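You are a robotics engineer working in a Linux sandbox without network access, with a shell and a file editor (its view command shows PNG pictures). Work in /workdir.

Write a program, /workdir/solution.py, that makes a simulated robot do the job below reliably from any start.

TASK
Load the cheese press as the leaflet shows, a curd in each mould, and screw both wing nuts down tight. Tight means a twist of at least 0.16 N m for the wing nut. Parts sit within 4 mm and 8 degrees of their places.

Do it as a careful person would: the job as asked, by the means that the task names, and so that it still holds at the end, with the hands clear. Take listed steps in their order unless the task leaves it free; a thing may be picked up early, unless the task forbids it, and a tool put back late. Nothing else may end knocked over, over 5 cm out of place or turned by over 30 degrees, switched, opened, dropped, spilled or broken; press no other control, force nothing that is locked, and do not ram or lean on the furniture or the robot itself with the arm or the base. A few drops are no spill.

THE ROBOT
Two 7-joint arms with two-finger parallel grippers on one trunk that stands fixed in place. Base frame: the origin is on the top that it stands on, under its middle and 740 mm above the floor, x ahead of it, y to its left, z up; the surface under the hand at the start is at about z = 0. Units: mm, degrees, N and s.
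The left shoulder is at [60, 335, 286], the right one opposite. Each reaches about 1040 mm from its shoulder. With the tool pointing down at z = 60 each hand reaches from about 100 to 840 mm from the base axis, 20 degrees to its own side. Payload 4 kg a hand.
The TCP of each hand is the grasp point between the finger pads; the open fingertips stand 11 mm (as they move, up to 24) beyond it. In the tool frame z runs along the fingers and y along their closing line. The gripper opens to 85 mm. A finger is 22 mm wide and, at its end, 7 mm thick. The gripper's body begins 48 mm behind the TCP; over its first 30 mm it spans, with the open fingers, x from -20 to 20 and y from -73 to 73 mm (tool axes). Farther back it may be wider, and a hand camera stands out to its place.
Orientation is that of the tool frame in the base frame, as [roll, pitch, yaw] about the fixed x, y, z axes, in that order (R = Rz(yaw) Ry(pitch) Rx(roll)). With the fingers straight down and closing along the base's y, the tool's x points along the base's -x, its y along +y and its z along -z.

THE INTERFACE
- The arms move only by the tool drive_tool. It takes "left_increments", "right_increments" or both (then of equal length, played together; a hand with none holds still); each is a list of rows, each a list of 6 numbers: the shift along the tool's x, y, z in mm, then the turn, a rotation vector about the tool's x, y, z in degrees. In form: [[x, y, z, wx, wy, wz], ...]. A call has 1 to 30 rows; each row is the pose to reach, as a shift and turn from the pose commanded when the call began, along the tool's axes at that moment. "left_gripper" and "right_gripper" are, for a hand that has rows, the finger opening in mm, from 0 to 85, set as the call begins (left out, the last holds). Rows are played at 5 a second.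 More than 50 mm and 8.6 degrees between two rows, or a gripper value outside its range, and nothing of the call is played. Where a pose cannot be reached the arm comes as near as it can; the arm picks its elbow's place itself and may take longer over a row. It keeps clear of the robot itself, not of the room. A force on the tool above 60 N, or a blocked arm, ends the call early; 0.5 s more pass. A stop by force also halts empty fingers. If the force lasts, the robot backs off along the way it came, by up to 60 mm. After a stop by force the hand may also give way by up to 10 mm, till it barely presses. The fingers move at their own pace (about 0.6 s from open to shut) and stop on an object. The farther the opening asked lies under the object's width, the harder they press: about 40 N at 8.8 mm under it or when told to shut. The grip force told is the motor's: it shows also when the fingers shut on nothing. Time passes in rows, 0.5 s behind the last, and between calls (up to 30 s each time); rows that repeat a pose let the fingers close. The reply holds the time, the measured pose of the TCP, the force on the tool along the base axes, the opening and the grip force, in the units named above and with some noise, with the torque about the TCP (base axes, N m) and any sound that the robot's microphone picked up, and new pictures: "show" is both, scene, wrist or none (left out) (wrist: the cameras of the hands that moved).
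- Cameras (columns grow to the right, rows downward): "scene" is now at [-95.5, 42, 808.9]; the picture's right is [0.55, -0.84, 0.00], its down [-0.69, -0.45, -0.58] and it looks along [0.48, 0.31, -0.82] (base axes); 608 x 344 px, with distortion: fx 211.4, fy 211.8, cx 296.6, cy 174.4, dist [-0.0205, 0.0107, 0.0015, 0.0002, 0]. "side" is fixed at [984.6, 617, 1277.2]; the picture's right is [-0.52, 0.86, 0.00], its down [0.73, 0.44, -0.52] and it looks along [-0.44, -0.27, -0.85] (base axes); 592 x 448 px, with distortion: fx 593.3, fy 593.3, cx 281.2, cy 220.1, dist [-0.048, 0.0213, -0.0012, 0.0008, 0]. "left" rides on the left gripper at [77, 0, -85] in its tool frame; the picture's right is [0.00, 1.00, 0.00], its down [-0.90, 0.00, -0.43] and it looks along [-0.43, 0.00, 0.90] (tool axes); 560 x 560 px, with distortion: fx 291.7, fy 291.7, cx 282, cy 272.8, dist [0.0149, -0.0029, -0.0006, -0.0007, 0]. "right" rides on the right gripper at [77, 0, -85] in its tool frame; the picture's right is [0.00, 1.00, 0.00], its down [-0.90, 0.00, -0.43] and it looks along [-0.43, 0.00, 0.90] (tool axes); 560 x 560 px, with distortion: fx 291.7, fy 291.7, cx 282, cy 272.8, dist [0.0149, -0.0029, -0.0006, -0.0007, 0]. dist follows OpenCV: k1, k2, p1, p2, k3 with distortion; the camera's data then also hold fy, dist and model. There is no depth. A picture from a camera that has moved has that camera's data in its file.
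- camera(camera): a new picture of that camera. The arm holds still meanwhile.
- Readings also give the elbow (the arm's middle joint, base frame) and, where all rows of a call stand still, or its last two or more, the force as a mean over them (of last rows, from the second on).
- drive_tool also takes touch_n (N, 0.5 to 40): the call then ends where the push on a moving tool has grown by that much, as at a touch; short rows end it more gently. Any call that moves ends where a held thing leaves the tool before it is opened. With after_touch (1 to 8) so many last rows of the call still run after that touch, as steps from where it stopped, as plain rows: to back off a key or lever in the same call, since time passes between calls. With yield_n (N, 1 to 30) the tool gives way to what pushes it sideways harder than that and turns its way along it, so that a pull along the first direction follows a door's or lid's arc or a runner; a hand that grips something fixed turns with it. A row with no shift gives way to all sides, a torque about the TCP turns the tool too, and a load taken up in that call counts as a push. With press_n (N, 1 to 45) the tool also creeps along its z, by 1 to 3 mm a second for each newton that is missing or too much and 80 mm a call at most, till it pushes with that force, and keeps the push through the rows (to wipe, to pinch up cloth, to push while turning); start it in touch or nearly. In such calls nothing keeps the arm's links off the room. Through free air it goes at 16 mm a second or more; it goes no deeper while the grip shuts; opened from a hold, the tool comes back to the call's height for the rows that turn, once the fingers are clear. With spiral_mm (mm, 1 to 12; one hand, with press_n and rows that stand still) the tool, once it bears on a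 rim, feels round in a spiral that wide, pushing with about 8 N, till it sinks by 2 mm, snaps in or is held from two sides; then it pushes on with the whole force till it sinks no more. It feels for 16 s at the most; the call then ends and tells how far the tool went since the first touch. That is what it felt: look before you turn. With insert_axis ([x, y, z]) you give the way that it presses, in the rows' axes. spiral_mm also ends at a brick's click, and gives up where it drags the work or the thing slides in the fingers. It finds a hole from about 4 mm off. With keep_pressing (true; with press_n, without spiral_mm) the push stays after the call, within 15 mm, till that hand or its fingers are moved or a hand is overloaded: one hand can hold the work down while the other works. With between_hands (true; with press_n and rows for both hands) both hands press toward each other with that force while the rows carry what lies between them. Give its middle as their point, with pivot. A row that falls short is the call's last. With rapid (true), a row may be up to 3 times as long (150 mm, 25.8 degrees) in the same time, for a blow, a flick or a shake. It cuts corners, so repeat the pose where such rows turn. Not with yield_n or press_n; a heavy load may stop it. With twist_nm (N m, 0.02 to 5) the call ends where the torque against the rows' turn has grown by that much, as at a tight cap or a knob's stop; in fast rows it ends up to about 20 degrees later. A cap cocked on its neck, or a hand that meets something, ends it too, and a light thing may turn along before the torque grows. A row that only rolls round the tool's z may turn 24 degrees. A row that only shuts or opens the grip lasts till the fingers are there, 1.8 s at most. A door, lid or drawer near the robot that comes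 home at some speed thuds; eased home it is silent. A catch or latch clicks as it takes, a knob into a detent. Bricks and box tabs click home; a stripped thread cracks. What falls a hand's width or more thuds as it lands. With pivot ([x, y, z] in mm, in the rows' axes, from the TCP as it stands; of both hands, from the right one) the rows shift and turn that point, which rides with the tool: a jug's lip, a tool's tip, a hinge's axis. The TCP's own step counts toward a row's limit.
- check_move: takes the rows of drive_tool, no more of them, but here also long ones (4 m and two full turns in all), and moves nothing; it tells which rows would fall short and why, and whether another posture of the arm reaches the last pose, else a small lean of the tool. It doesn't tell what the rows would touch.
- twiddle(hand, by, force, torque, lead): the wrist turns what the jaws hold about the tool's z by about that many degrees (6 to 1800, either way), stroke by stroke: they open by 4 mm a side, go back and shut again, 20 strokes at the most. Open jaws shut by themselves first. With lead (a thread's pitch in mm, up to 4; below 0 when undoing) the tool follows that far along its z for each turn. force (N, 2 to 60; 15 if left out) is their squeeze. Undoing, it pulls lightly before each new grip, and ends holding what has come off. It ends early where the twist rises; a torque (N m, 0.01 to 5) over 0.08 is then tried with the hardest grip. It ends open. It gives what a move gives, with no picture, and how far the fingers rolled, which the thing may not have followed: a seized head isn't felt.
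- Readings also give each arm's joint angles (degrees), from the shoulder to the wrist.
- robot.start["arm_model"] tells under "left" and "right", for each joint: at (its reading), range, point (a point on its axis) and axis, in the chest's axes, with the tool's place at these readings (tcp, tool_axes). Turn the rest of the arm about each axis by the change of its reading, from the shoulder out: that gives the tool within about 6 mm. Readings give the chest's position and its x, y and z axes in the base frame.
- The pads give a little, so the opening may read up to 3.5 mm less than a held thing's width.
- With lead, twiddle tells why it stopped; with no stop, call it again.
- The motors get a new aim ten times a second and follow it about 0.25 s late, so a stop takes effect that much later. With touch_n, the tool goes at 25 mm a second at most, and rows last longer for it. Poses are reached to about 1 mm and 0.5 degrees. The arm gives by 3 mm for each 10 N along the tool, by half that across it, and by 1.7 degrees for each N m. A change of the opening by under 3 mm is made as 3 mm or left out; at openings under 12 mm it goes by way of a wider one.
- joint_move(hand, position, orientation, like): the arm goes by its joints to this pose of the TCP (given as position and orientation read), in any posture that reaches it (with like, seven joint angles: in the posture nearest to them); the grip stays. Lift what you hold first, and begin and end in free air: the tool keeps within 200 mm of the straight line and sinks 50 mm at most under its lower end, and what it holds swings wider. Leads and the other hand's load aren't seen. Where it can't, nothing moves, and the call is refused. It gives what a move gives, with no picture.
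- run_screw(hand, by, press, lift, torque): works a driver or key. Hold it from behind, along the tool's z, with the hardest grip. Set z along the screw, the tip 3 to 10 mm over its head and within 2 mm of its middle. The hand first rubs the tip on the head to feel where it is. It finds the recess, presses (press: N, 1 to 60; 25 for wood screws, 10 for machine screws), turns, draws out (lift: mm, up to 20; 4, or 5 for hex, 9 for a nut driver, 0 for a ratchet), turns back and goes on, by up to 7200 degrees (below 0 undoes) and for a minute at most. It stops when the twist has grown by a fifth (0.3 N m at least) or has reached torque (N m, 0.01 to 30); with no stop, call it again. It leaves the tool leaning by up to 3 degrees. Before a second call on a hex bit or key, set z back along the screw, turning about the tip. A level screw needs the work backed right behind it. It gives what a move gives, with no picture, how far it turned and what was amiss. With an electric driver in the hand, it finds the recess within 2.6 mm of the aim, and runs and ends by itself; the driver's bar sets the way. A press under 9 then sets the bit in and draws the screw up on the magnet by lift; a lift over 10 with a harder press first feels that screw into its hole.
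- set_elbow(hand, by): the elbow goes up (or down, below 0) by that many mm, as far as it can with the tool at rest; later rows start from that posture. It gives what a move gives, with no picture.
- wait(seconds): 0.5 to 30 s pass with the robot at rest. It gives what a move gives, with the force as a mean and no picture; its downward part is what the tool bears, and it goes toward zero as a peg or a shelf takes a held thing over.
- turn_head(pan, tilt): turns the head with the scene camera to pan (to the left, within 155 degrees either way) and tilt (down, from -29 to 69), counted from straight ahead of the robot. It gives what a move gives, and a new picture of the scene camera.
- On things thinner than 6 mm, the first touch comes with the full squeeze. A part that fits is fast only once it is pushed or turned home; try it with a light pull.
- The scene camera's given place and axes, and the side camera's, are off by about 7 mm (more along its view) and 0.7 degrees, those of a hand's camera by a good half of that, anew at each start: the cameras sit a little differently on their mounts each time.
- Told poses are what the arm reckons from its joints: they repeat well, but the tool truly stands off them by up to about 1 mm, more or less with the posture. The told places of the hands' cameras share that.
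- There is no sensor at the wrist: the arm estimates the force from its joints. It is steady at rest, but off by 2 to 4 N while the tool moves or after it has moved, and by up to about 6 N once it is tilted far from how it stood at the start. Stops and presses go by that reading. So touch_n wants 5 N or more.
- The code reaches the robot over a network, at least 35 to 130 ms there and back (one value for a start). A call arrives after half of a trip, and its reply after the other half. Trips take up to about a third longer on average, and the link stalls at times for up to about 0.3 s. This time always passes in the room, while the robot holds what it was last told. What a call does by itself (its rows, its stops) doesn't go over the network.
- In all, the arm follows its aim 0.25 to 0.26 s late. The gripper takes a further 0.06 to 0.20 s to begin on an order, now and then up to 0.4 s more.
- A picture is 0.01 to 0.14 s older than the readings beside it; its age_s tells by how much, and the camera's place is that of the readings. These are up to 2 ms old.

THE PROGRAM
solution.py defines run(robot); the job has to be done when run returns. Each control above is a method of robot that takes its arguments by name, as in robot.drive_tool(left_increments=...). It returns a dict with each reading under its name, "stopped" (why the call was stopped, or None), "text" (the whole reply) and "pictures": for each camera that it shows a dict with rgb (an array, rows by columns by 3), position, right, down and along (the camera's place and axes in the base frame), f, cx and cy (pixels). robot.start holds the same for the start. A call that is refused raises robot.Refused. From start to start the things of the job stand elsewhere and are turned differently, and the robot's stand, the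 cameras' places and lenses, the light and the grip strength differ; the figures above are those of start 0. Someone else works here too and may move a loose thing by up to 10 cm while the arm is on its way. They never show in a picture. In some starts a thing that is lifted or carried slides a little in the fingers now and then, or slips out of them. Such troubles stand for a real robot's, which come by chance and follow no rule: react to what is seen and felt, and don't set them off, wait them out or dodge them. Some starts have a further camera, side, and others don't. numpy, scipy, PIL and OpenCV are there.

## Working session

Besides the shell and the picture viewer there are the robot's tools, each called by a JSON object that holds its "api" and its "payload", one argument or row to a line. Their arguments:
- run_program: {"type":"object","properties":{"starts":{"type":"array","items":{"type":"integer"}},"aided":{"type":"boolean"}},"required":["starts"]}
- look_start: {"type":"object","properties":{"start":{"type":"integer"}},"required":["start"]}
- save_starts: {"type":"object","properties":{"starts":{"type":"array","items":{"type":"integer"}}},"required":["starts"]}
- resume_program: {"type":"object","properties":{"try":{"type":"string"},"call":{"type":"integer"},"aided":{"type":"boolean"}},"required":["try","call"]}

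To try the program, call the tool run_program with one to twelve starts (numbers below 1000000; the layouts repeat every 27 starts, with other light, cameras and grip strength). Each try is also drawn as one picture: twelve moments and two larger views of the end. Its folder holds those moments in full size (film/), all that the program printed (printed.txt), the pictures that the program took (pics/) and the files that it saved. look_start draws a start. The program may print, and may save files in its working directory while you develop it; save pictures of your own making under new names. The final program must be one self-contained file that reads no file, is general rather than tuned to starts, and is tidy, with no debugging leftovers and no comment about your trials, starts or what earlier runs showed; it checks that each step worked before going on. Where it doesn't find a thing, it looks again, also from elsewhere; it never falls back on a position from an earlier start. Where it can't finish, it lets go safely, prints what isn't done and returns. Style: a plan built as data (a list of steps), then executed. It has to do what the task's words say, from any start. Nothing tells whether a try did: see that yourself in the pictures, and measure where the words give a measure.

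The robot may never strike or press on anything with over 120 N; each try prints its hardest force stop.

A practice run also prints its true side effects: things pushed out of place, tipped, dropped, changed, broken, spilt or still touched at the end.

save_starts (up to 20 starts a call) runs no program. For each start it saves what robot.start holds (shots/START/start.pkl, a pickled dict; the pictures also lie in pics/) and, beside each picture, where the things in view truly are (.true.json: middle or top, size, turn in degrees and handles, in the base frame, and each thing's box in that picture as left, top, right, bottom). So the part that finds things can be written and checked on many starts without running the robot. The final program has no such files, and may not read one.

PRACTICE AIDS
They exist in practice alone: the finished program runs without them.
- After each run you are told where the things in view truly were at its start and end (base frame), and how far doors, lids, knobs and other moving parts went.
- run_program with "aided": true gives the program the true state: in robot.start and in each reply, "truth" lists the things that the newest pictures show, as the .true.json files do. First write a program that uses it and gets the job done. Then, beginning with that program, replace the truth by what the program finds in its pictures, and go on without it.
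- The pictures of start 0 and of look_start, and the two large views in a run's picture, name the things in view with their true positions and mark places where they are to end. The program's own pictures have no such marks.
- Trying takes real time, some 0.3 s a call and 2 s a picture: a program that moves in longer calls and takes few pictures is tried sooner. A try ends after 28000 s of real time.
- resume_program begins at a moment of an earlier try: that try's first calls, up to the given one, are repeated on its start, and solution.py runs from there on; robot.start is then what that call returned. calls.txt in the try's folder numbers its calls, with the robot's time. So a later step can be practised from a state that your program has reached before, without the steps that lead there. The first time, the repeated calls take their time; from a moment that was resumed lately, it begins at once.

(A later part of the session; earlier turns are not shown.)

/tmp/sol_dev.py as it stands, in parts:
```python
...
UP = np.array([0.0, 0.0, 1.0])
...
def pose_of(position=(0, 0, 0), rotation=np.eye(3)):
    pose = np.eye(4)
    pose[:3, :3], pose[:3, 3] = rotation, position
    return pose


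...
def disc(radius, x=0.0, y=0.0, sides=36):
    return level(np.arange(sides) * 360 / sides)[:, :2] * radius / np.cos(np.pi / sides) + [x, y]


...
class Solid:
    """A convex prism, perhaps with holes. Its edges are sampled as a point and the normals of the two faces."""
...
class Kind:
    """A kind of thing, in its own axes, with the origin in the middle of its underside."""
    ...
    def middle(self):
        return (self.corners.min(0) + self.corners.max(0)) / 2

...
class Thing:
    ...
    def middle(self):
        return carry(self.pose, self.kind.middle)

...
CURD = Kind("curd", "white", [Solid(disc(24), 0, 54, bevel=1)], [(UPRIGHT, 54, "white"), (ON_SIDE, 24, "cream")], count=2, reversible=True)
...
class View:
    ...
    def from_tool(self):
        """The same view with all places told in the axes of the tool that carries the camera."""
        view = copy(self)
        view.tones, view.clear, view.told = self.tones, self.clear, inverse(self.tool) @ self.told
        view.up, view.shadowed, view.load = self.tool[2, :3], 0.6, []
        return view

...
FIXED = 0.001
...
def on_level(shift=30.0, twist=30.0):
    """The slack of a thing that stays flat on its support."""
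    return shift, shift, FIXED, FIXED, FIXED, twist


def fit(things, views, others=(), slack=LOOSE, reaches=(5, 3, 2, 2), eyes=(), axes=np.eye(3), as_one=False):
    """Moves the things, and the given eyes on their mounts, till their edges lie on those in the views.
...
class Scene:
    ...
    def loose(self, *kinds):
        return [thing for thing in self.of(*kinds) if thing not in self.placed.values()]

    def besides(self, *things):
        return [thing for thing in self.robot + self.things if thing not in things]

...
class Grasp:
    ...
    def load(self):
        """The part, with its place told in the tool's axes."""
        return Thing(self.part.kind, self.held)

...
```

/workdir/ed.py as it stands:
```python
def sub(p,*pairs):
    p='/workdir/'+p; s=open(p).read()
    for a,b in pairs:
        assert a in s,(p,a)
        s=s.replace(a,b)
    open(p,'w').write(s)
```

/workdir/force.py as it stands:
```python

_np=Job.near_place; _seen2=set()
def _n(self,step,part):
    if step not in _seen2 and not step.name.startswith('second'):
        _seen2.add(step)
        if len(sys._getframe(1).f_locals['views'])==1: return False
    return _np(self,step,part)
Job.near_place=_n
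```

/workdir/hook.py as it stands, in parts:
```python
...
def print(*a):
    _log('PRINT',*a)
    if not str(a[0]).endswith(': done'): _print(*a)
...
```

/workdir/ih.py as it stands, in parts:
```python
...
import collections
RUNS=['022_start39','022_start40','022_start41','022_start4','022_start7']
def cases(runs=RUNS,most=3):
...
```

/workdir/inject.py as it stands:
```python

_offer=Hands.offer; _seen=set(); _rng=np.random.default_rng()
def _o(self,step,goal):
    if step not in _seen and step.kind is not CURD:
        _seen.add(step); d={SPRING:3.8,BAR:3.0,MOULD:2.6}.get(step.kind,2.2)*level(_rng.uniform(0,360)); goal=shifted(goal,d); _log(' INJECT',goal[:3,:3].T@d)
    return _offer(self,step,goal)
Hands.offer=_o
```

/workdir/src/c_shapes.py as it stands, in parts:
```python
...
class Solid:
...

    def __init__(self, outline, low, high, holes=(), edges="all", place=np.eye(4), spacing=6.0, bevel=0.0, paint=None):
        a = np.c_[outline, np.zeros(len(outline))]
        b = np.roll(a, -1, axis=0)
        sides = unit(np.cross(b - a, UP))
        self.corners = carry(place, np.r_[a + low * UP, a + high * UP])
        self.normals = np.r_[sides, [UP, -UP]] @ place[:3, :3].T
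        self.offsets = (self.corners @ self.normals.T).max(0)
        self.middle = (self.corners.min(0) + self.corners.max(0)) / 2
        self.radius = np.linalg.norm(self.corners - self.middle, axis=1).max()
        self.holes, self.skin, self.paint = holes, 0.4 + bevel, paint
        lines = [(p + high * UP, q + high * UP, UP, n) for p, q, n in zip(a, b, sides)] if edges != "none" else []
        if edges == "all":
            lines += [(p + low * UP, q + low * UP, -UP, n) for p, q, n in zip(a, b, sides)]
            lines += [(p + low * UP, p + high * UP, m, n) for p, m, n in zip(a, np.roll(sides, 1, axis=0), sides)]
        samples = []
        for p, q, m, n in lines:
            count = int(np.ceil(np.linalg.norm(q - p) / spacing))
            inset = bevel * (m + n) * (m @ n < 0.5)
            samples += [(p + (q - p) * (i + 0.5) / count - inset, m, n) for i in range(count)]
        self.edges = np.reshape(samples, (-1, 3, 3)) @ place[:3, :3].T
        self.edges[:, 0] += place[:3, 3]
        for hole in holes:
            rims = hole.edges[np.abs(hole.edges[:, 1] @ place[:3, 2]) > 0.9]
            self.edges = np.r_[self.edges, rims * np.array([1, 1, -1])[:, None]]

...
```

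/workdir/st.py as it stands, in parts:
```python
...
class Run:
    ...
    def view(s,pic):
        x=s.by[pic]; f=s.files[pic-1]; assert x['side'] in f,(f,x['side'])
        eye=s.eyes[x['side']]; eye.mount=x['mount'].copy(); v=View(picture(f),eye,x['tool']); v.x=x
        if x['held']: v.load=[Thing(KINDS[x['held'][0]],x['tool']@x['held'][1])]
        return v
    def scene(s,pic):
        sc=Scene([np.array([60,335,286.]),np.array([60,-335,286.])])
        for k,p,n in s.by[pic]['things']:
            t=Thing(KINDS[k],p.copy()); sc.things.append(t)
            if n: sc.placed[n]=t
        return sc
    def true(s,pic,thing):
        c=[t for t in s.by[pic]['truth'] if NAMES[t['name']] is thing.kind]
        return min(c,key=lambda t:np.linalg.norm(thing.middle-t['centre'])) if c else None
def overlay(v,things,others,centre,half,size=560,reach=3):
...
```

{"api": "run_program", "payload": {
  "starts": [55,59,65],
  "aided": true
}}

```text
start 55: the program ran to its end; ended at 791 s after 468 calls; force stops 0; side effects: none; picture: runs/023_start55/film.png
truly, at the start (base frame, mm): cheese press base middle [315.0, -86.0, 109.0], turned -99.0 degrees; whey tray middle [134.0, 163.0, 10.0], turned -109.0 degrees; pressing bar middle [226.0, -404.0, 10.0], turned -99.0 degrees; cheese mould middle [285.0, 444.0, 35.0], turned 37.0 degrees; fresh curd middle [413.0, 177.0, 27.0], turned -156.0 degrees; cheese follower middle [406.0, 434.0, 22.0], turned -20.0 degrees; coil spring middle [358.0, -315.0, 20.0], turned -120.0 degrees; thick washer middle [148.0, -190.0, 4.0], turned -13.0 degrees; cheese mould middle [456.0, -1.0, 35.0], turned 14.0 degrees; fresh curd middle [531.0, -89.0, 27.0], turned 27.0 degrees; cheese follower middle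 [613.0, 6.0, 22.0], turned 99.0 degrees; coil spring middle [276.0, -525.0, 9.0], turned -29.0 degrees; thick washer middle [162.0, -258.0, 4.0], turned 14.0 degrees; wing nut middle [419.0, -305.0, 10.0], turned -133.0 degrees; wing nut middle [419.0, -221.0, 10.0], turned -111.0 degrees; leaflet middle [562.0, -422.0, 133.0], turned -98.0 degrees
truly, at the end (base frame, mm): cheese press base middle [315.0, -86.0, 109.0], turned -99.0 degrees; whey tray middle [314.0, -87.0, 45.0], turned -99.0 degrees; pressing bar middle [226.0, -404.0, 10.0], turned -99.0 degrees; cheese mould middle [320.0, -47.0, 74.0], turned -43.0 degrees; fresh curd middle [307.0, -128.0, 124.0], turned -172.0 degrees; cheese follower middle [406.0, 434.0, 22.0], turned -20.0 degrees; coil spring middle [358.0, -315.0, 20.0], turned -120.0 degrees; thick washer middle [148.0, -190.0, 4.0], turned -13.0 degrees; cheese mould middle [308.0, -127.0, 74.0], turned -8.0 degrees; fresh curd middle [309.0, -127.0, 70.0], turned 10.0 degrees; cheese follower middle [613.0, 6.0, 22.0], turned 99.0 degrees; coil spring middle [276.0, -525.0, 9.0], turned -29.0 degrees; thick washer middle [162.0, -258.0, 4.0], turned 14.0 degrees; wing nut middle [419.0, -305.0, 10.0], turned -133.0 degrees; wing nut middle [419.0, -221.0, 10.0], turned -111.0 degrees; peg board middle [300.0, -387.0, 12.0], turned -98.0 degrees
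fit the first curd: it does not sit at its place
fit the first curd: it does not sit at its place
Stopped: the curd was not found. Not done: fit the first curd, fit the second curd, fit the first follower, fit the second follower, fit the bar, fit the first spring, fit the second spring, fit the first washer, fit the second washer, fit the first wing nut, tighten the first wing nut, fit the second wing nut, tighten the second wing nut.

start 59: the program ran to its end; ended at 3703 s after 2180 calls; force stops 0; side effects: none; picture: runs/023_start59/film.png
truly, at the start (base frame, mm): cheese press base middle [550.0, -134.0, 109.0], turned 91.0 degrees; whey tray middle [202.0, -196.0, 10.0], turned 145.0 degrees; pressing bar middle [793.0, -164.0, 10.0], turned 7.0 degrees; cheese mould middle [17.0, 112.0, 35.0], turned -110.0 degrees; fresh curd middle [253.0, 108.0, 35.0], turned 131.0 degrees; cheese follower middle [422.0, 0.0, 22.0], turned -22.0 degrees; coil spring middle [396.0, -168.0, 20.0], turned 105.0 degrees; thick washer middle [698.0, -26.0, 12.0], turned -54.0 degrees; cheese mould middle [128.0, 19.0, 35.0], turned 28.0 degrees; fresh curd middle [438.0, 257.0, 27.0], turned -38.0 degrees; cheese follower middle [492.0, 150.0, 22.0], turned 129.0 degrees; coil spring middle [784.0, -95.0, 20.0], turned 9.0 degrees; thick washer middle [708.0, -261.0, 4.0], turned -103.0 degrees; wing nut middle [796.0, 20.0, 10.0], turned 8.0 degrees; wing nut middle [994.0, -93.0, 10.0], turned -88.0 degrees; slate board middle [201.0, 123.0, 4.0], turned -4.0 degrees
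truly, at the end (base frame, mm): cheese press base middle [551.0, -135.0, 109.0], turned 91.0 degrees; whey tray middle [551.0, -134.0, 45.0], turned -89.0 degrees; pressing bar middle [793.0, -164.0, 10.0], turned 7.0 degrees; cheese mould middle [553.0, -173.0, 74.0], turned -88.0 degrees; fresh curd middle [552.0, -94.0, 70.0], turned 91.0 degrees; cheese follower middle [551.0, -94.0, 119.0], turned -39.0 degrees; coil spring middle [396.0, -168.0, 20.0], turned 105.0 degrees; thick washer middle [698.0, -26.0, 12.0], turned -54.0 degrees; cheese mould middle [551.0, -94.0, 74.0], turned -23.0 degrees; fresh curd middle [757.0, -239.0, 22.0], turned -79.0 degrees; cheese follower middle [359.0, -62.0, 22.0], turned 135.0 degrees; coil spring middle [784.0, -95.0, 20.0], turned 9.0 degrees; thick washer middle [708.0, -261.0, 4.0], turned -103.0 degrees; wing nut middle [796.0, 20.0, 10.0], turned 8.0 degrees; wing nut middle [994.0, -93.0, 10.0], turned -88.0 degrees
fit the second mould: stopped in row 5 (right hand): the held thing left the tool; the commanded pose is now the measured one
fit the first curd: it does not sit at its place
fit the second curd: no hand can take it as it lies
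fit the second curd: it does not sit at its place
fit the second curd: the curd is not where it was
fit the second curd: it does not sit at its place
fit the second curd: no hand can take it as it lies
fit the second curd: it lies otherwise than was thought
fit the second curd: stopped in row 4 (right hand): the held thing left the tool; the commanded pose is now the measured one
fit the second curd: it lies otherwise than was thought
fit the second follower: it would not go in
fit the second follower: it would not go in
fit the second follower: it would not go in
fit the second follower: it would not go in
fit the second follower: it would not go in
fit the second follower: it would not go in
fit the second follower: it would not go in
fit the second follower: it would not go in
fit the second follower: it would not go in
fit the second follower: it would not go in
fit the second follower: it would not go in
fit the second follower: it would not go in
Stopped: no way was found to fit the second follower. Not done: fit the second follower, fit the bar, fit the first spring, fit the second spring, fit the first washer, fit the second washer, fit the first wing nut, tighten the first wing nut, fit the second wing nut, tighten the second wing nut.

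start 65: the program ran to its end; ended at 2011 s after 1208 calls; force stops 0; side effects: none; picture: runs/023_start65/film.png
truly, at the start (base frame, mm): cheese press base middle [525.0, -132.0, 109.0], turned -108.0 degrees; whey tray middle [246.0, -74.0, 10.0], turned -13.0 degrees; pressing bar middle [815.0, -207.0, 10.0], turned -16.0 degrees; cheese mould middle [45.0, 133.0, 35.0], turned 28.0 degrees; fresh curd middle [535.0, 99.0, 27.0], turned 170.0 degrees; cheese follower middle [247.0, 44.0, 22.0], turned 163.0 degrees; coil spring middle [666.0, -21.0, 20.0], turned -45.0 degrees; thick washer middle [761.0, -104.0, 12.0], turned 29.0 degrees; cheese mould middle [86.0, -49.0, 35.0], turned -9.0 degrees; fresh curd middle [312.0, -262.0, 27.0], turned -74.0 degrees; cheese follower middle [457.0, 115.0, 22.0], turned 37.0 degrees; coil spring middle [813.0, 1.0, 20.0], turned 48.0 degrees; thick washer middle [652.0, -241.0, 4.0], turned 137.0 degrees; wing nut middle [786.0, -338.0, 10.0], turned -178.0 degrees; wing nut middle [957.0, -110.0, 10.0], turned 103.0 degrees; slate board middle [240.0, 135.0, 4.0], turned -12.0 degrees
truly, at the end (base frame, mm): cheese press base middle [520.0, -131.0, 109.0], turned -109.0 degrees; whey tray middle [520.0, -130.0, 45.0], turned 71.0 degrees; pressing bar middle [520.0, -130.0, 151.0], turned 71.0 degrees; cheese mould middle [533.0, -91.0, 74.0], turned -41.0 degrees; fresh curd middle [534.0, -90.0, 70.0], turned 155.0 degrees; cheese follower middle [507.0, -167.0, 119.0], turned 123.0 degrees; coil spring middle [485.0, -235.0, 181.0], turned -54.0 degrees; thick washer middle [557.0, -25.0, 205.0], turned 55.0 degrees; cheese mould middle [507.0, -167.0, 74.0], turned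 93.0 degrees; fresh curd middle [507.0, -167.0, 70.0], turned -55.0 degrees; cheese follower middle [534.0, -91.0, 119.0], turned 24.0 degrees; coil spring middle [556.0, -23.0, 181.0], turned 47.0 degrees; thick washer middle [485.0, -236.0, 205.0], turned 141.0 degrees; wing nut middle [556.0, -24.0, 221.0], turned -67.0 degrees; wing nut middle [485.0, -237.0, 221.0], turned 95.0 degrees
tighten the first wing nut: it does not come tight
fit the second wing nut: no hand can take it as it lies
The press is loaded and both wing nuts are tight.
```

```bash
cd /workdir; cat > lg.sh <<'E'
#!/bin/sh
# lg.sh run from to [grep]
awk "/$2/{p=1} p&&/$3/{exit} p" runs/$1/log.txt | grep -E "${4:-.}" | sed -E 's/^\[([0-9]*) (p[0-9]*) [0-9]*s\]/\1\2/; s/ +/ /g; s/stopped in row//; s/the force on the tool changed by as.* z/touch/' | cut -c1-170
E
chmod +x lg.sh; ./lg.sh 023_start55 "fit the first curd" "xxx" "=====|seated|askew|search|PRINT"; ./lg.sh 023_start59 "fit the first curd" "fit the first follower" "=====|seated|askew|search|PRINT|plan" | head -40; ./lg.sh 023_start65 "fit the first curd" "fit the first follower" "=====|seated|askew|search|PRINT"; ls runs/023_start55/pics | wc -l; grep END runs/023*/log.txt
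```

```text
164p36 ===== fit the first curd
191p40 seated 1 0.46 [ 0.9 -0.8 -0. ] err [-0.2 -0.5 -0. ] ttilt 0
201p42 seated 3 0.58 [ 0.3 0. -0. ] err [-0.7 0.3 -0. ] ttilt 0
201p42 askew 0.74 [ 3. 4.8 -1.6] 13.98
201p42 PRINT fit the first curd: it does not sit at its place
201p42 ===== fit the first curd
232p46 seated 1 0.22 [-1.2 -0.9 0. ] err [-1.9 -1. -0. ] ttilt 0
241p48 seated 3 0.22 [-0.2 0.3 0. ] err [-1.1 0.4 -0. ] ttilt 0
241p48 askew 0.33 [ 7.6 3.6 13. ] 16.33
241p48 PRINT fit the first curd: it does not sit at its place
241p48 ===== fit the first curd
255p51 search curd 3 160 None
289p56 search curd 8 330 (array([ 308.5, -127.1, 129.3]), 2, np.float64(0.42), np.float64(0.53), 'err [1.5 0.9 5.3] ttilt 0')
340p79 search curd 31 900 (array([ 308.3, -127.3, 125.8]), 1, np.float64(0.67), np.float64(0.57), 'err [1.3 0.7 1.8] ttilt 0')
357p82 search curd 3 160 None
392p87 search curd 8 330 None
445p110 search curd 31 900 None
467p119 search curd 40 900 None
467p119 PRINT Stopped: the curd was not found. Not done: fit the first curd, fit the second curd, fit the first follower, fit the second follower, fit the bar, fit the fi
267p51 ===== fit the first curd
267p51 plan right [253.5 108.1 35. ] tilt 0 hl [75. 0.] final hl [36.4 -0. ] 0.51
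299p56 seated 1 0.44 [ 0.6 1.9 -0. ] err [ 0. 1.4 -0. ] ttilt 0
309p58 seated 3 0.45 [ 0.2 0.8 -0. ] err [-0.4 0.5 -0. ] ttilt 0
309p58 askew 0.67 [-8.1 1.5 -3. ] 21.24
309p58 PRINT fit the first curd: it does not sit at its place
309p58 ===== fit the first curd
309p58 plan right [438.4 257.2 27. ] tilt 0 hl [110.5 12. ] final hl [77.4 12. ] 0.57
339p62 seated 1 0.39 [-0.4 -0.7 -0. ] err [-0.8 -1.1 -0. ] ttilt 0
339p62 ===== fit the second curd
358p65 search curd 3 160 (array([551.8, -96.2, 124.6]), 2, np.float64(0.67), np.float64(0.67), 'err [ 0.8 -0.2 0.6] ttilt 0')
358p65 PRINT fit the second curd: no hand can take it as it lies
358p65 ===== fit the second curd
358p65 plan right [551.8 -96.2 124.6] tilt 2 hl [41.7 -1.5] final hl [36.9 0. ] 0.17
403p69 seated 1 0.01 [ 2.6 -1.9 0. ] err [ 6.6 1.1 -66. ] ttilt 0
412p71 seated 3 0.02 [ 1.5 -0.4 0. ] err [ 5.4 2.7 -66. ] ttilt 0
412p71 askew 0.15 [5.9 2.3 0.1] 13.41
424p74 search curd 3 160 (array([ 552.3, -178.2, 136.1]), 5, np.float64(0.56), np.float64(0.6), 'err [ 0.3 -0.2 0.1] ttilt 0')
448p79 search curd 8 330 (array([ 553.8, -179.2, 136.9]), 2, np.float64(0.46), np.float64(0.58), 'err [ 1.8 -1.2 0.9] ttilt 0')
487p95 search curd 24 900 (array([ 552.2, -178.2, 136. ]), 4, np.float64(0.55), np.float64(0.63), 'err [ 0.2 -0.2 0. ] ttilt 0')
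487p95 PRINT fit the second curd: it does not sit at its place
487p95 ===== fit the second curd
487p95 plan right [ 552.2 -178.2 136. ] tilt 4 hl [-34.3 8.3] final hl [-29.8 12. ] 0.08
492p96 PRINT fit the second curd: the curd is not where it was
507p99 search curd 3 160 (array([ 552.8, -178.2, 135.3]), 1, np.float64(0.52), np.float64(0.39), 'err [ 0.8 -0.2 -0.7] ttilt 0')
535p104 search curd 8 330 (array([ 551.9, -177.5, 135.2]), 4, np.float64(0.53), np.float64(0.39), 'err [-0.1 0.5 -0.8] ttilt 0')
573p120 search curd 24 900 (array([ 551.8, -177.5, 135.6]), 5, np.float64(0.58), np.float64(0.39), 'err [-0.2 0.5 -0.4] ttilt 0')
595p129 search curd 33 900 (array([ 551.7, -177.5, 135.7]), 5, np.float64(0.61), np.float64(0.4), 'err [-0.3 0.5 -0.3] ttilt 0')
595p129 ===== fit the second curd
595p129 plan right [ 551.7 -177.5 135.7] tilt 5 hl [-32.3 6.8] final hl [-27.1 12. ] 0.05
634p133 seated 1 0.00 [ 0.1 -0.3 -0. ] err [ 6.8 -4. -66. ] ttilt 0
643p135 seated 3 0.04 [ 4. -1.4 0. ] err [ 10.7 -5.3 -66. ] ttilt 0
643p135 askew 0.22 [ 7.7 -4.5 0.3] 11.27
643p135 PRINT fit the second curd: it does not sit at its place
643p135 ===== fit the second curd
656p138 search curd 3 160 (array([ 549.2, -171.9, 134.7]), 3, np.float64(0.51), np.float64(0.37), 'err [ 0.2 -0.9 -1.3] ttilt 0')
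677p143 search curd 8 330 (array([ 550.1, -170.9, 135.1]), 6, np.float64(0.46), np.float64(0.36), 'err [ 1.1 0.1 -0.9] ttilt 0')
716p159 search curd 24 900 (array([ 549.9, -172. , 135.6]), 4, np.float64(0.49), np.float64(0.37), 'err [ 0.9 -1. -0.4] ttilt 0')
738p168 search curd 33 900 (array([ 549.7, -171.6, 135.4]), 4, np.float64(0.52), np.float64(0.37), 'err [ 0.7 -0.6 -0.6] ttilt 0')
738p168 PRINT fit the second curd: no hand can take it as it lies
158p34 ===== fit the first curd
192p39 seated 1 0.37 [ 0.1 0.4 -0. ] err [-1.1 1.5 -0. ] ttilt 0
201p41 seated 3 0.61 [ 0.2 0.6 -0. ] err [-1.1 1.5 -0. ] ttilt 0
201p41 askew 0.68 [ 6.2 -3.3 0.8] 15.30
201p41 ===== fit the second curd
234p45 seated 1 0.40 [-0.1 0. -0. ] err [-1.2 1.8 -0. ] ttilt 0
246
runs/023_start55/log.txt:[468 p119 790s] END cpu 74.41
runs/023_start59/log.txt:[2180 p306 3703s] END cpu 173.27
runs/023_start65/log.txt:[1208 p135 2011s] END cpu 70.84
```

```bash
cd /workdir && for r in runs/023*; do ls -l --time-style=full-iso $r/log.txt $r/pics/000_left.png $r/calls.txt $(ls $r/pics/*.png | sed -n 6p)| awk '{print $7,$9}'; done; cat > cu.py <<'E'
from st import *
ims=[]
for run,pics in (('023_start55',(40,41,42)),('023_start59',(56,57,58)),('023_start65',(39,40,41))):
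    r=Run(run); row=[]
    for p in pics:
        v=r.view(p); sc=r.scene(p); c=(sc.placed['first mould'].middle+sc.placed['second mould'].middle)/2+30*UP
        row.append(overlay(v,[],[],c,150 if p==pics[0] else 90,400))
    ims.append(np.hstack(row))
cv2.imwrite('v/cu.png',np.vstack(ims))
E
python cu.py 2>&1 | tail -3
```

```text
00:00:00.000000000 runs/023_start55/calls.txt
00:00:47.348224957 runs/023_start55/log.txt
00:00:00.000000000 runs/023_start55/pics/000_left.png
00:00:00.000000000 runs/023_start55/pics/009_left.png
00:00:00.000000000 runs/023_start59/calls.txt
01:31:48.951614797 runs/023_start59/log.txt
00:00:00.000000000 runs/023_start59/pics/000_left.png
00:00:00.000000000 runs/023_start59/pics/009_left.png
00:00:00.000000000 runs/023_start65/calls.txt
00:33:17.431486454 runs/023_start65/log.txt
00:00:00.000000000 runs/023_start65/pics/000_left.png
00:00:00.000000000 runs/023_start65/pics/009_left.png
```

View /workdir/v/cu.png

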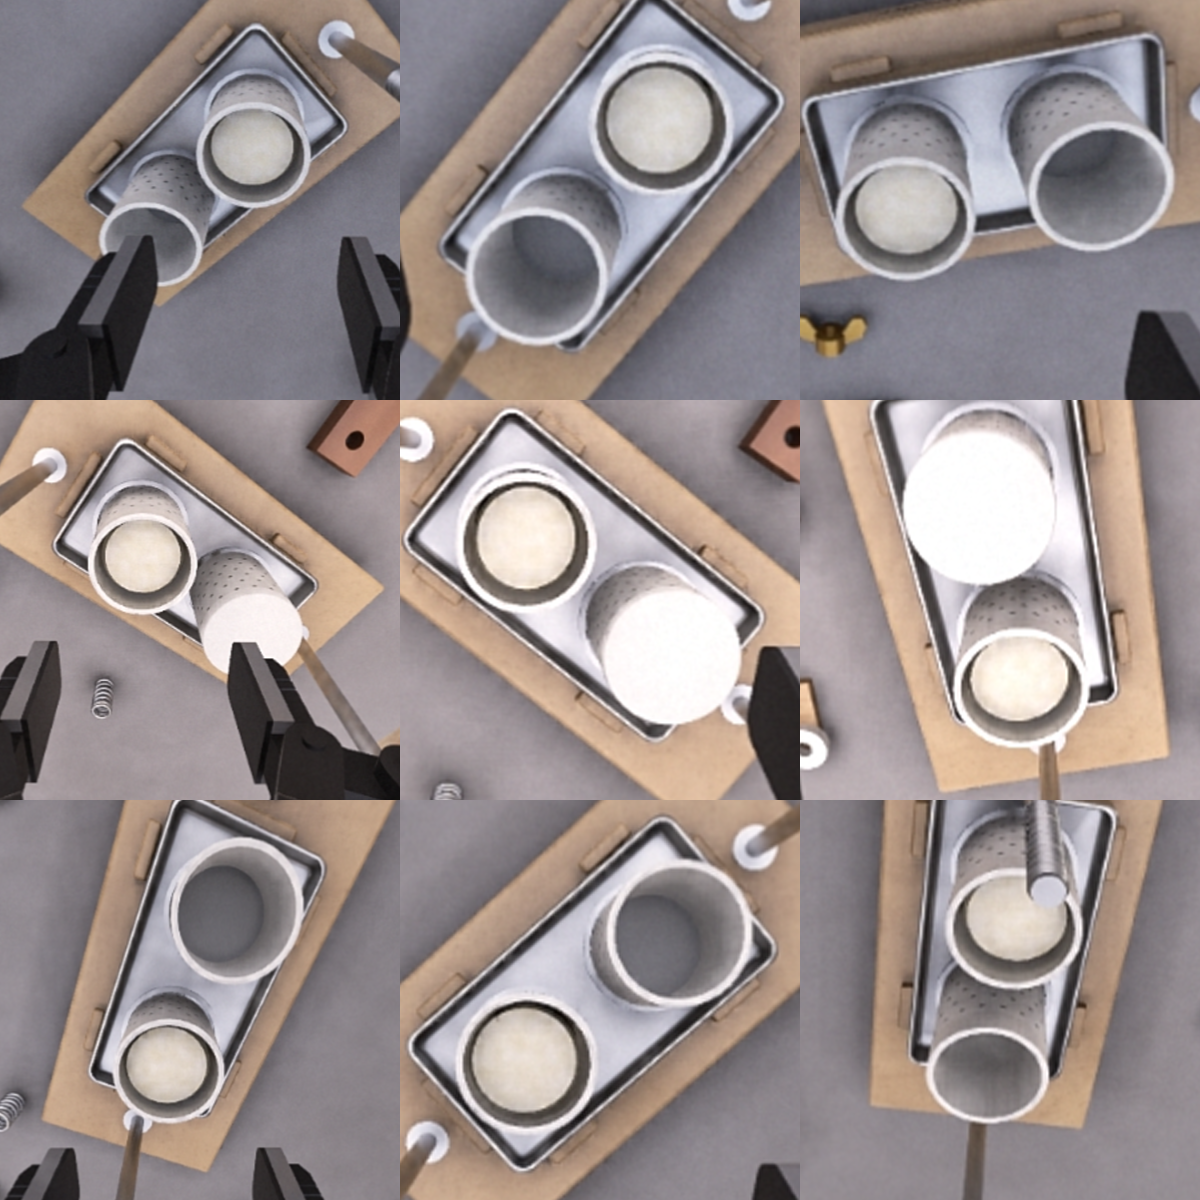

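```bash
cd /workdir && python - <<'E' 2>&1 | tail -20
from st import *
import json
r=Run('023_start65'); print([t for t in r.S[5]['truth']+r.S[8]['truth'] if t['name']=='fresh curd'][0])
cs=[]
for run in ('023_start55','023_start65','022_start39','022_start40'):
    r=Run(run)
    for x in r.S:
        if x['step'] and 'curd' in x['step'] and x['by'][0] in('approach','pick','take_aim','check_hold','in_place','verify') and (run!='023_start55' or x['pic']<41):
            cs.append((r,x,r.view(x['pic'])))
for rad,h,bev in ((24,54,1),(23,54,1),(22.5,54,1),(22,54,1),(22,54,.3),(22,54,0),(21.5,54,0),(22.5,54,2)):
    K=Kind('curd','white',[Solid(disc(rad),0,h,bevel=bev)],CURD.rests); out={0:[],1:[],2:[]}
    for r,x,v in cs:
        sc=r.scene(x['pic']); v.eye.mount=x['mount']
        if x['held']:
            t=Thing(K,x['held'][1].copy()); fit([t],[v.from_tool()],(),on_level(1,FIXED),(8,5,3,2)); out[1].append(t.score)
        else:
            c=min(sc.loose(CURD),key=lambda t:np.linalg.norm(t.middle[:2]-x['tool'][:2,3])); tr=r.true(x['pic'],c)
            t=Thing(K,pose_of(np.array(tr['centre'])-27*UP)); fit([t],[v],sc.besides(c),on_level(3,FIXED)); out[2*(tr['centre'][2]>50)].append(t.score)
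    print(rad,h,bev,[np.percentile(o,[10,50]).round(2) for o in out.values()])
E
./lg.sh 023_start59 "fit the second mould" "fit the first curd" | cut -c1-150
```

```text
{'name': 'fresh curd', 'centre': [535.0, 99.0, 27.0], 'size': [48.0, 48.0, 54.0], 'yaw': 170.0, 'tilt': 0, 'foot_top_z': [0.0, 54.0]}
24 54 1 [array([0.68, 0.79]), array([0.25, 0.29]), array([0.47, 0.48])]
23 54 1 [array([0.53, 0.62]), array([0.29, 0.34]), array([0.63, 0.71])]
22.5 54 1 [array([0.32, 0.41]), array([0.29, 0.33]), array([0.67, 0.74])]
22 54 1 [array([0.28, 0.34]), array([0.33, 0.4 ]), array([0.51, 0.55])]
22 54 0.3 [array([0.41, 0.47]), array([0.36, 0.48]), array([0.68, 0.75])]
22 54 0 [array([0.49, 0.52]), array([0.34, 0.48]), array([0.66, 0.76])]
21.5 54 0 [array([0.35, 0.39]), array([0.37, 0.52]), array([0.7 , 0.77])]
22.5 54 2 [array([0.29, 0.36]), array([0.2 , 0.28]), array([0.37, 0.5 ])]
125p30 ===== fit the second mould
125p30 plan right [ 18. 112.1 35. ] tilt 0 hl [-155.2 12. ] final hl [-43.8 12. ] 2.55
130p31 refine mould 0.90 [-0.1 0.6 0. ] tilt 0.00 err [ 1. 0.8 -0. ] ttilt 0
132p32 refine mould 0.92 [-0.3 0.1 -0. ] tilt 0.00 err [ 0.7 0.9 -0. ] ttilt 0
142p32 picked w 55.90 F 20.50 strain 9.20
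144p32 stop  5 (right hand): the held thing left the tool; the comma z [350.0, 149.5]
144p32 PRINT fit the second mould:  5 (right hand): the held thing left the tool; the commanded pose is now the measured one
145p32 ===== fit the second mould
165p35 search mould 3 160 (array([ 96.5, 126.6, 32.7]), 83, np.float64(0.8), 0.7, 'err [ 0.5 0.6 -0.3] ttilt 98')
165p35 plan right [ 96.5 126.6 32.7] tilt 83 hl [-172.7 35. ] [300. -47.7 44.6] hl [ 90. -47.5] 5.54
174p36 refine mould 0.89 [-0.3 0.2 0.8] tilt 82.00 err [0.2 0.9 0.6] ttilt 98
176p37 refine mould 0.86 [-0.1 0.3 -0.5] tilt 81.76 err [0.4 1.3 0.7] ttilt 98
184p37 picked w 56.20 F 20.60 strain 23.70
189p37 stop  8 (right hand): touch [350.2, 46.2]
192p37 ===== fit the second mould
192p37 plan right [300.4 -60.1 35. ] tilt 0 hl [-45. 12.] final hl [-53. 12.] 0.50
198p38 refine mould 0.56 [ 0.4 -1.2 -0. ] tilt 0.00 
200p39 refine mould 0.57 [ 0.5 -0.2 -0. ] tilt 0.00 
207p39 picked w 58.10 F 26.60 strain 32.10
211p40 hold 0.28 0.21 0.16 d [-0.2 0.2 -0. ] rot [ 0. 0. -0.] err [ 0.6 0.3 -0.2] ttilt 180
211p40 press True 0.81/2.26 0.90/2.26 0.92/0.92 whey tray d [-0.8 0.2] err [ 0.3 0.7 -0. ] ttilt 0 dyaw -0.2
211p40 INJECT [ 0.7 -2.5 0.2]
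216p40 stop  9 (right hand): touch [350.2, 109.2]
217p40 stop  5 (right hand): touch [350.2, 108.9]
217p40 lower {'slowly': 10} 5.33 F [-1.8, -0.1, 0.9]
219p40 lower {'slowly': 5} 0.00 F [-3.1, -1.2, 3.0]
222p41 press True 0.90/2.55 0.90/2.52 press base d [0.9 0.7] err [0.5 1.3 0. ] ttilt 0 dyaw 0.5
222p41 seated 1 0.44 [ 0.7 0.6 -0. ] err [-0. 0. -0.] ttilt 180
235p43 press True 0.96/2.68 0.96/2.68 press base d [ 0.2 -0. ] err [0.7 1.2 0. ] ttilt 0 dyaw 0.4
235p43 seated 3 0.39 [ 1.1 0.4 -0. ] err [ 0.6 -0.3 0. ] ttilt 180
235p43 askew 0.39 [0. 0. 0.] 0.00
247p46 search mould 3 160 (array([ 556.6, -175.1, 73.5]), 177, np.float64(0.75), np.float64(0.43), 'err [ 2.6 -1.1 -0.5] ttilt 180')
267p51 search mould 8 330 (array([ 555.7, -174.8, 73.3]), 179, np.float64(0.7), np.float64(0.47), 'err [ 1.7 -0.8 -0.7] ttilt 180')
```

```bash
cd /workdir && python - <<'E' 2>&1 | tail -20
from st import *
ims=[]
for run in ('023_start55','022_start39'):
    r=Run(run); row=[]
    for x in r.S:
        if x['step']=='first curd' and x['by'][0] in('approach','pick','take_aim','check_hold') and len(row)<3:
            v=r.view(x['pic']); sc=r.scene(x['pic'])
            if x['held']: t=v.load[0]; v.load=[]
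            else:
                t=min(sc.loose(CURD),key=lambda t:np.linalg.norm(t.middle[:2]-x['tool'][:2,3]))
            row.append(overlay(v,[t],[],t.middle,100 if x['held'] else 62,440))
    ims.append(np.hstack(row))
cv2.imwrite('v/cu.png',np.vstack(ims))
E
```

```text
(no output)
```

View /workdir/v/cu.png

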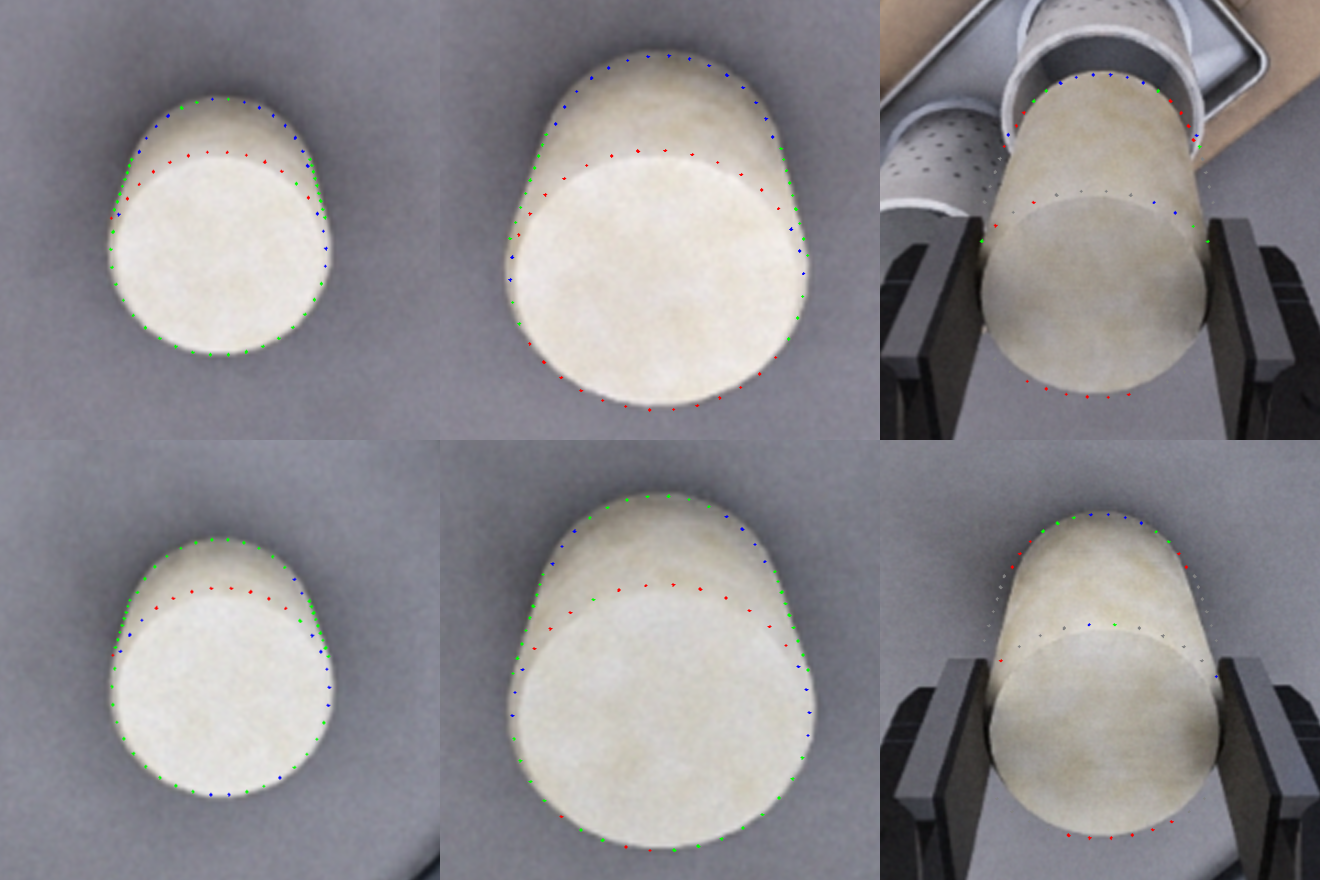

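```bash
cd /workdir && python - <<'E' 2>&1 | tail -20
from ed import sub
sub('src/c_shapes.py',("""    def __init__(self, outline, low, high, holes=(), edges="all", place=np.eye(4), spacing=6.0, bevel=0.0, paint=None):
""","""    def __init__(self, outline, low, high, holes=(), edges="all", place=np.eye(4), spacing=6.0, bevel=0.0, bulge=0.0,
                 paint=None):
"""),("holes, 0.4 + bevel, paint","holes, 0.4 + bevel + bulge, paint"),("inset = bevel * (m + n) * (m @ n < 0.5)","inset = (bevel * (m + n) + bulge * n) * (m @ n < 0.5)"))
from st import *
cs=[]
for run in ('023_start55','023_start65','022_start39','022_start40','022_start7'):
    r=Run(run)
    for x in r.S:
        if x['step'] and 'curd' in x['step'] and x['by'][0] in('approach','pick','take_aim','check_hold','in_place','verify') and (run!='023_start55' or x['pic']<41):
            cs.append((r,x,r.view(x['pic'])))
for rad,bul in ((24,2.2),(24,1.7),(23.5,1.7),(23.5,1.2),(23,1.2),(22.5,.7),(21.8,0)):
    K=Kind('curd','white',[Solid(disc(rad),0,54,bulge=bul)],CURD.rests); out={0:[],1:[],2:[]}; err=[]
    for r,x,v in cs:
        sc=r.scene(x['pic']); v.eye.mount=x['mount']
        if x['held']:
            t=Thing(K,x['held'][1].copy()); fit([t],[v.from_tool()],(),on_level(1,FIXED),(8,5,3,2)); out[1].append(t.score)
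        else:
            c=min(sc.loose(CURD),key=lambda t:np.linalg.norm(t.middle[:2]-x['tool'][:2,3])); tr=r.true(x['pic'],c)
            t=Thing(K,pose_of(np.array(tr['centre'])-27*UP)); fit([t],[v],sc.besides(c),on_level(3,FIXED)); out[2*(tr['centre'][2]>50)].append(t.score)
            if tr['centre'][2]<50: err.append((t.middle-tr['centre'])@x['tool'][:3,0])
    print(rad,bul,[np.percentile(o,[10,50]).round(2) for o in out.values()],np.mean(err).round(2))
E
```

```text
24 2.2 [array([0.66, 0.72]), array([0.26, 0.34]), array([0.61, 0.67])] -0.24
24 1.7 [array([0.74, 0.78]), array([0.24, 0.29]), array([0.58, 0.65])] -0.24
23.5 1.7 [array([0.63, 0.71]), array([0.27, 0.34]), array([0.59, 0.64])] 0.11
23.5 1.2 [array([0.75, 0.8 ]), array([0.24, 0.3 ]), array([0.57, 0.64])] -0.09
23 1.2 [array([0.52, 0.63]), array([0.28, 0.36]), array([0.61, 0.69])] 0.11
22.5 0.7 [array([0.48, 0.55]), array([0.32, 0.39]), array([0.64, 0.74])] 0.06
21.8 0 [array([0.44, 0.51]), array([0.35, 0.5 ]), array([0.67, 0.76])] -0.02
```

```bash
cd /workdir && ./lg.sh 023_start65 "fit the tray" "fit the first wing" "=====|INJECT|lower|OFFER|seated|askew|hold" | sed "s/{'slowly': /s/; s/ttilt/t/" | cut -c1-110 | cut -d' ' -f2-
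```

```text
===== fit the tray
hold 0.67 0.69 0.64 d [-0. 0.2 0. ] rot [-1.9 -0.2 0. ] err [-0.1 0.6 0.6] t 1 dyaw -0.2
hold 0.69 0.69 0.68 d [ 0. 0.2 -0. ] rot [-0.6 -0.1 -0. ] err [-0.3 0.3 0.7] t 1 dyaw -0.4
INJECT [-2.2 0.2 -0. ]
lower s10} 6.00 F [-0.1, 0.9, -2.7]
lower s5} 3.70 F [-0.2, 1.3, -1.6]
seated 1 0.92 [ 0.2 -0.6 -0. ] err [ 0.3 0.3 -0. ] t 0 dyaw 0.5
seated 3 0.90 [ 0. -0.7 -0. ] err [ 0. 0.2 -0. ] t 0 dyaw 0.5
askew 0.90 [0. 0. 0.] 0.00
===== fit the first mould
hold 0.67 0.75 0.22 d [-0.2 0. -0.1] rot [ 0. -0.1 0. ] err [ 0.4 -0.6 1. ] t 0
INJECT [2.1 1.2 0.9]
lower s10} 5.89 F [-0.6, -1.2, -0.7]
lower s5} 0.00 F [-0.9, -2.6, 1.1]
seated 1 0.60 [ 1.1 2.1 -0. ] err [ 0.7 -1. -0. ] t 0
seated 3 0.72 [0.9 1.7 0. ] err [ 0.7 -0.6 -0. ] t 0
askew 0.72 [0. 0. 0.] 0.00
===== fit the second mould
hold 0.70 0.73 0.26 d [-0.2 0.7 -0. ] rot [-0. -0. 0.] err [-1.4 1.2 -1.2] t 0
INJECT [-2. 1.6 -0.4]
lower s10} 0.00 F [-1.7, -2.0, 5.7]
lower s5} 0.00 F [-0.2, 0.4, 4.4]
seated 1 0.77 [-1. 1.6 -0. ] err [-1.3 0.4 -0. ] t 0
===== fit the first curd
hold 0.23 0.34 0.22 d [0. 0. 2.2] rot [-0. -0. 0.] err [ 0.5 0.5 -0.9] t 0
hold 0.37 0.32 0.20 d [-0.1 0.2 -0. ] rot [ 0. 0. -0.] err [ 0.1 0.9 -0.6] t 0
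lower s10} 0.00 F [0.3, -1.0, -2.0]
seated 1 0.37 [ 0.1 0.4 -0. ] err [-1.1 1.5 -0. ] t 0
seated 3 0.61 [ 0.2 0.6 -0. ] err [-1.1 1.5 -0. ] t 0
askew 0.68 [ 6.2 -3.3 0.8] 15.30
===== fit the second curd
hold 0.35 0.38 0.29 d [ 0.3 -0.3 0.1] rot [ 0. -0. 0.] err [-0.3 0.5 0.7] t 0
lower s10} 0.00 F [-0.5, 0.6, -0.1]
seated 1 0.40 [-0.1 0. -0. ] err [-1.2 1.8 -0. ] t 0
===== fit the first follower
refine follower 0.75 [-0.8 0.2 -0. ] tilt 0.00 err [-0.3 0.1 -0. ] t 0
refine follower 0.81 [-0.2 -0.1 -0. ] tilt 0.00 err [-0.6 -0. -0. ] t 0
hold 0.63 0.63 0.62 d [0.1 0.4 0. ] rot [ 0. -0. 0.] err [-0.3 0.4 0.1] t 0
INJECT [-2.1 0.5 -0. ]
lower s10} 9.65 F [1.5, 0.1, 1.4]
lower s5} 9.25 F [1.4, -0.8, 0.8]
lower s5} 8.85 F [-1.3, -0.7, -0.3]
lower s5} 7.45 F [0.7, -1.7, 0.0]
OFFER failed
hold 0.36 0.35 0.35 d [0.3 0. 0. ] rot [-0. -0. -0.] err [-0.8 -0.6 -0.6] t 7
lower s10} 6.15 F [-0.5, -3.2, -0.9]
lower s5} 4.15 F [-0.7, -1.6, 0.2]
lower s5} 0.00 F [-1.0, 0.0, 2.5]
seated 1 0.71 [-0.4 0.9 -0. ] err [-1.1 0.6 -3. ] t 3
seated 3 0.55 [-0.2 0.3 0. ] err [-0.8 0.2 -3. ] t 3
askew 0.55 [0. 0. 0.] 0.00
===== fit the second follower
refine follower 0.62 [-0.1 0.8 -0. ] tilt 0.00 err [-0.6 0.7 0. ] t 0
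refine follower 0.72 [-0.3 0. -0. ] tilt 0.00 err [-0.9 0.7 -0. ] t 0
hold 0.65 0.74 0.39 d [0.3 0.2 0.1] rot [-0. -0.1 0. ] err [-0.1 0.7 0.5] t 0
INJECT [-1.5 1.6 -0.3]
lower s10} 10.99 F [0.3, -0.1, 0.3]
lower s5} 0.00 F [0.1, -1.2, 0.4]
seated 1 0.77 [-0.3 0.5 0. ] err [ 0.2 1.2 -0. ] t 0
===== fit the bar
hold 0.75 0.80 0.73 d [-0. 0.3 0. ] rot [ 0. -1.1 -0. ] err [0.5 0.1 3. ] t 0 dyaw 0.1
INJECT [ 2. -2. 0.9]
lower s10} 78.15 F [-0.5, 0.4, -0.9]
lower s5} 77.95 F [-0.3, -1.1, -0.7]
lower s5} 77.85 F [1.1, -1.1, -1.1]
lower s5} 75.15 F [0.4, -4.4, -2.9]
OFFER failed
hold 0.62 0.79 0.77 d [-0.7 0.2 1.6] rot [ 0. -1.9 -0. ] err [ 0.2 -0.1 0.7] t 1 dyaw 0.2
hold 0.80 0.82 0.74 d [-0. -0.6 -0. ] rot [-0. 0. 0.] err [ 0.8 -0.1 0.8] t 0 dyaw 0.6
lower s10} 10.72 F [0.6, -0.6, -0.5]
lower s5} 10.72 F [0.5, -0.7, 0.3]
lower s5} 10.72 F [0.4, -0.8, 0.1]
lower s5} 10.62 F [-0.4, -0.9, 0.5]
OFFER failed
seated 1 0.89 [ 0.2 -0.2 0. ] err [ 0. -0.8 -0. ] t 0 dyaw 0.5
seated 3 0.89 [ 0.2 -0.1 0. ] err [-0.3 -0.5 -0. ] t 0 dyaw 0.4
askew 0.89 [0. 0. 0.] 0.00
===== fit the first spring
INJECT [ 3.7 -0.1 0.8]
lower s10} 55.12 F [-0.2, -0.4, -0.4]
lower s5} 55.32 F [-0.1, -0.8, -0.6]
lower s5} 55.12 F [0.2, -2.3, -0.6]
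lower s5} 40.32 F [-1.3, -3.1, -2.5]
OFFER failed
lower s10} 0.00 F [-1.2, -3.5, -0.6]
seated 1 0.77 [-0.5 -1.2 -0. ] err [ 0.3 -0.1 -0.7] t 0
seated 3 0.80 [-0.5 -1.3 -0. ] err [ 0.3 -0.3 -0.7] t 0
askew 0.85 [-3.9 -3.3 -0.3] 14.45
===== fit the second spring
INJECT [3. 1.1 2.1]
lower s10} 54.11 F [0.1, -1.7, -1.3]
lower s5} 42.21 F [-0.5, -3.4, -0.3]
lower s5} 40.41 F [-0.5, -0.8, 0.7]
lower s5} 32.71 F [0.1, -0.9, -0.5]
OFFER failed
lower s10} 54.91 F [0.0, 0.0, 0.0]
lower s5} 0.00 F [0.4, -1.6, -0.2]
seated 1 0.88 [-0.8 -2.2 0. ] err [ 0.6 -0.1 -0.7] t 0
===== fit the first washer
hold 0.74 0.75 0.70 d [-0.4 0.3 -0. ] rot [ 0. -0. -0.] err [ 0.1 -0.1 -0.1] t 0
INJECT [2. 1. 0.]
lower s10} 0.00 F [0.1, 3.7, 1.3]
seated 1 0.85 [-0.1 -2. 0. ] err [-0.2 -0.1 -0. ] t 0
seated 3 0.91 [-0.2 -2.1 -0. ] err [-0.4 -0.1 -0. ] t 0
askew 0.91 [0. 0. 0.] 0.00
===== fit the second washer
hold 0.70 0.70 0.58 d [-0. 0.4 -0. ] rot [ 0. -0. 0.] err [-0.4 -0.4 0.4] t 2
INJECT [-0.7 2.1 -0.3]
lower s10} 0.00 F [2.4, 1.8, 3.7]
seated 1 0.87 [ 0.2 -2. 0. ] err [0.1 0.2 0. ] t 0
```

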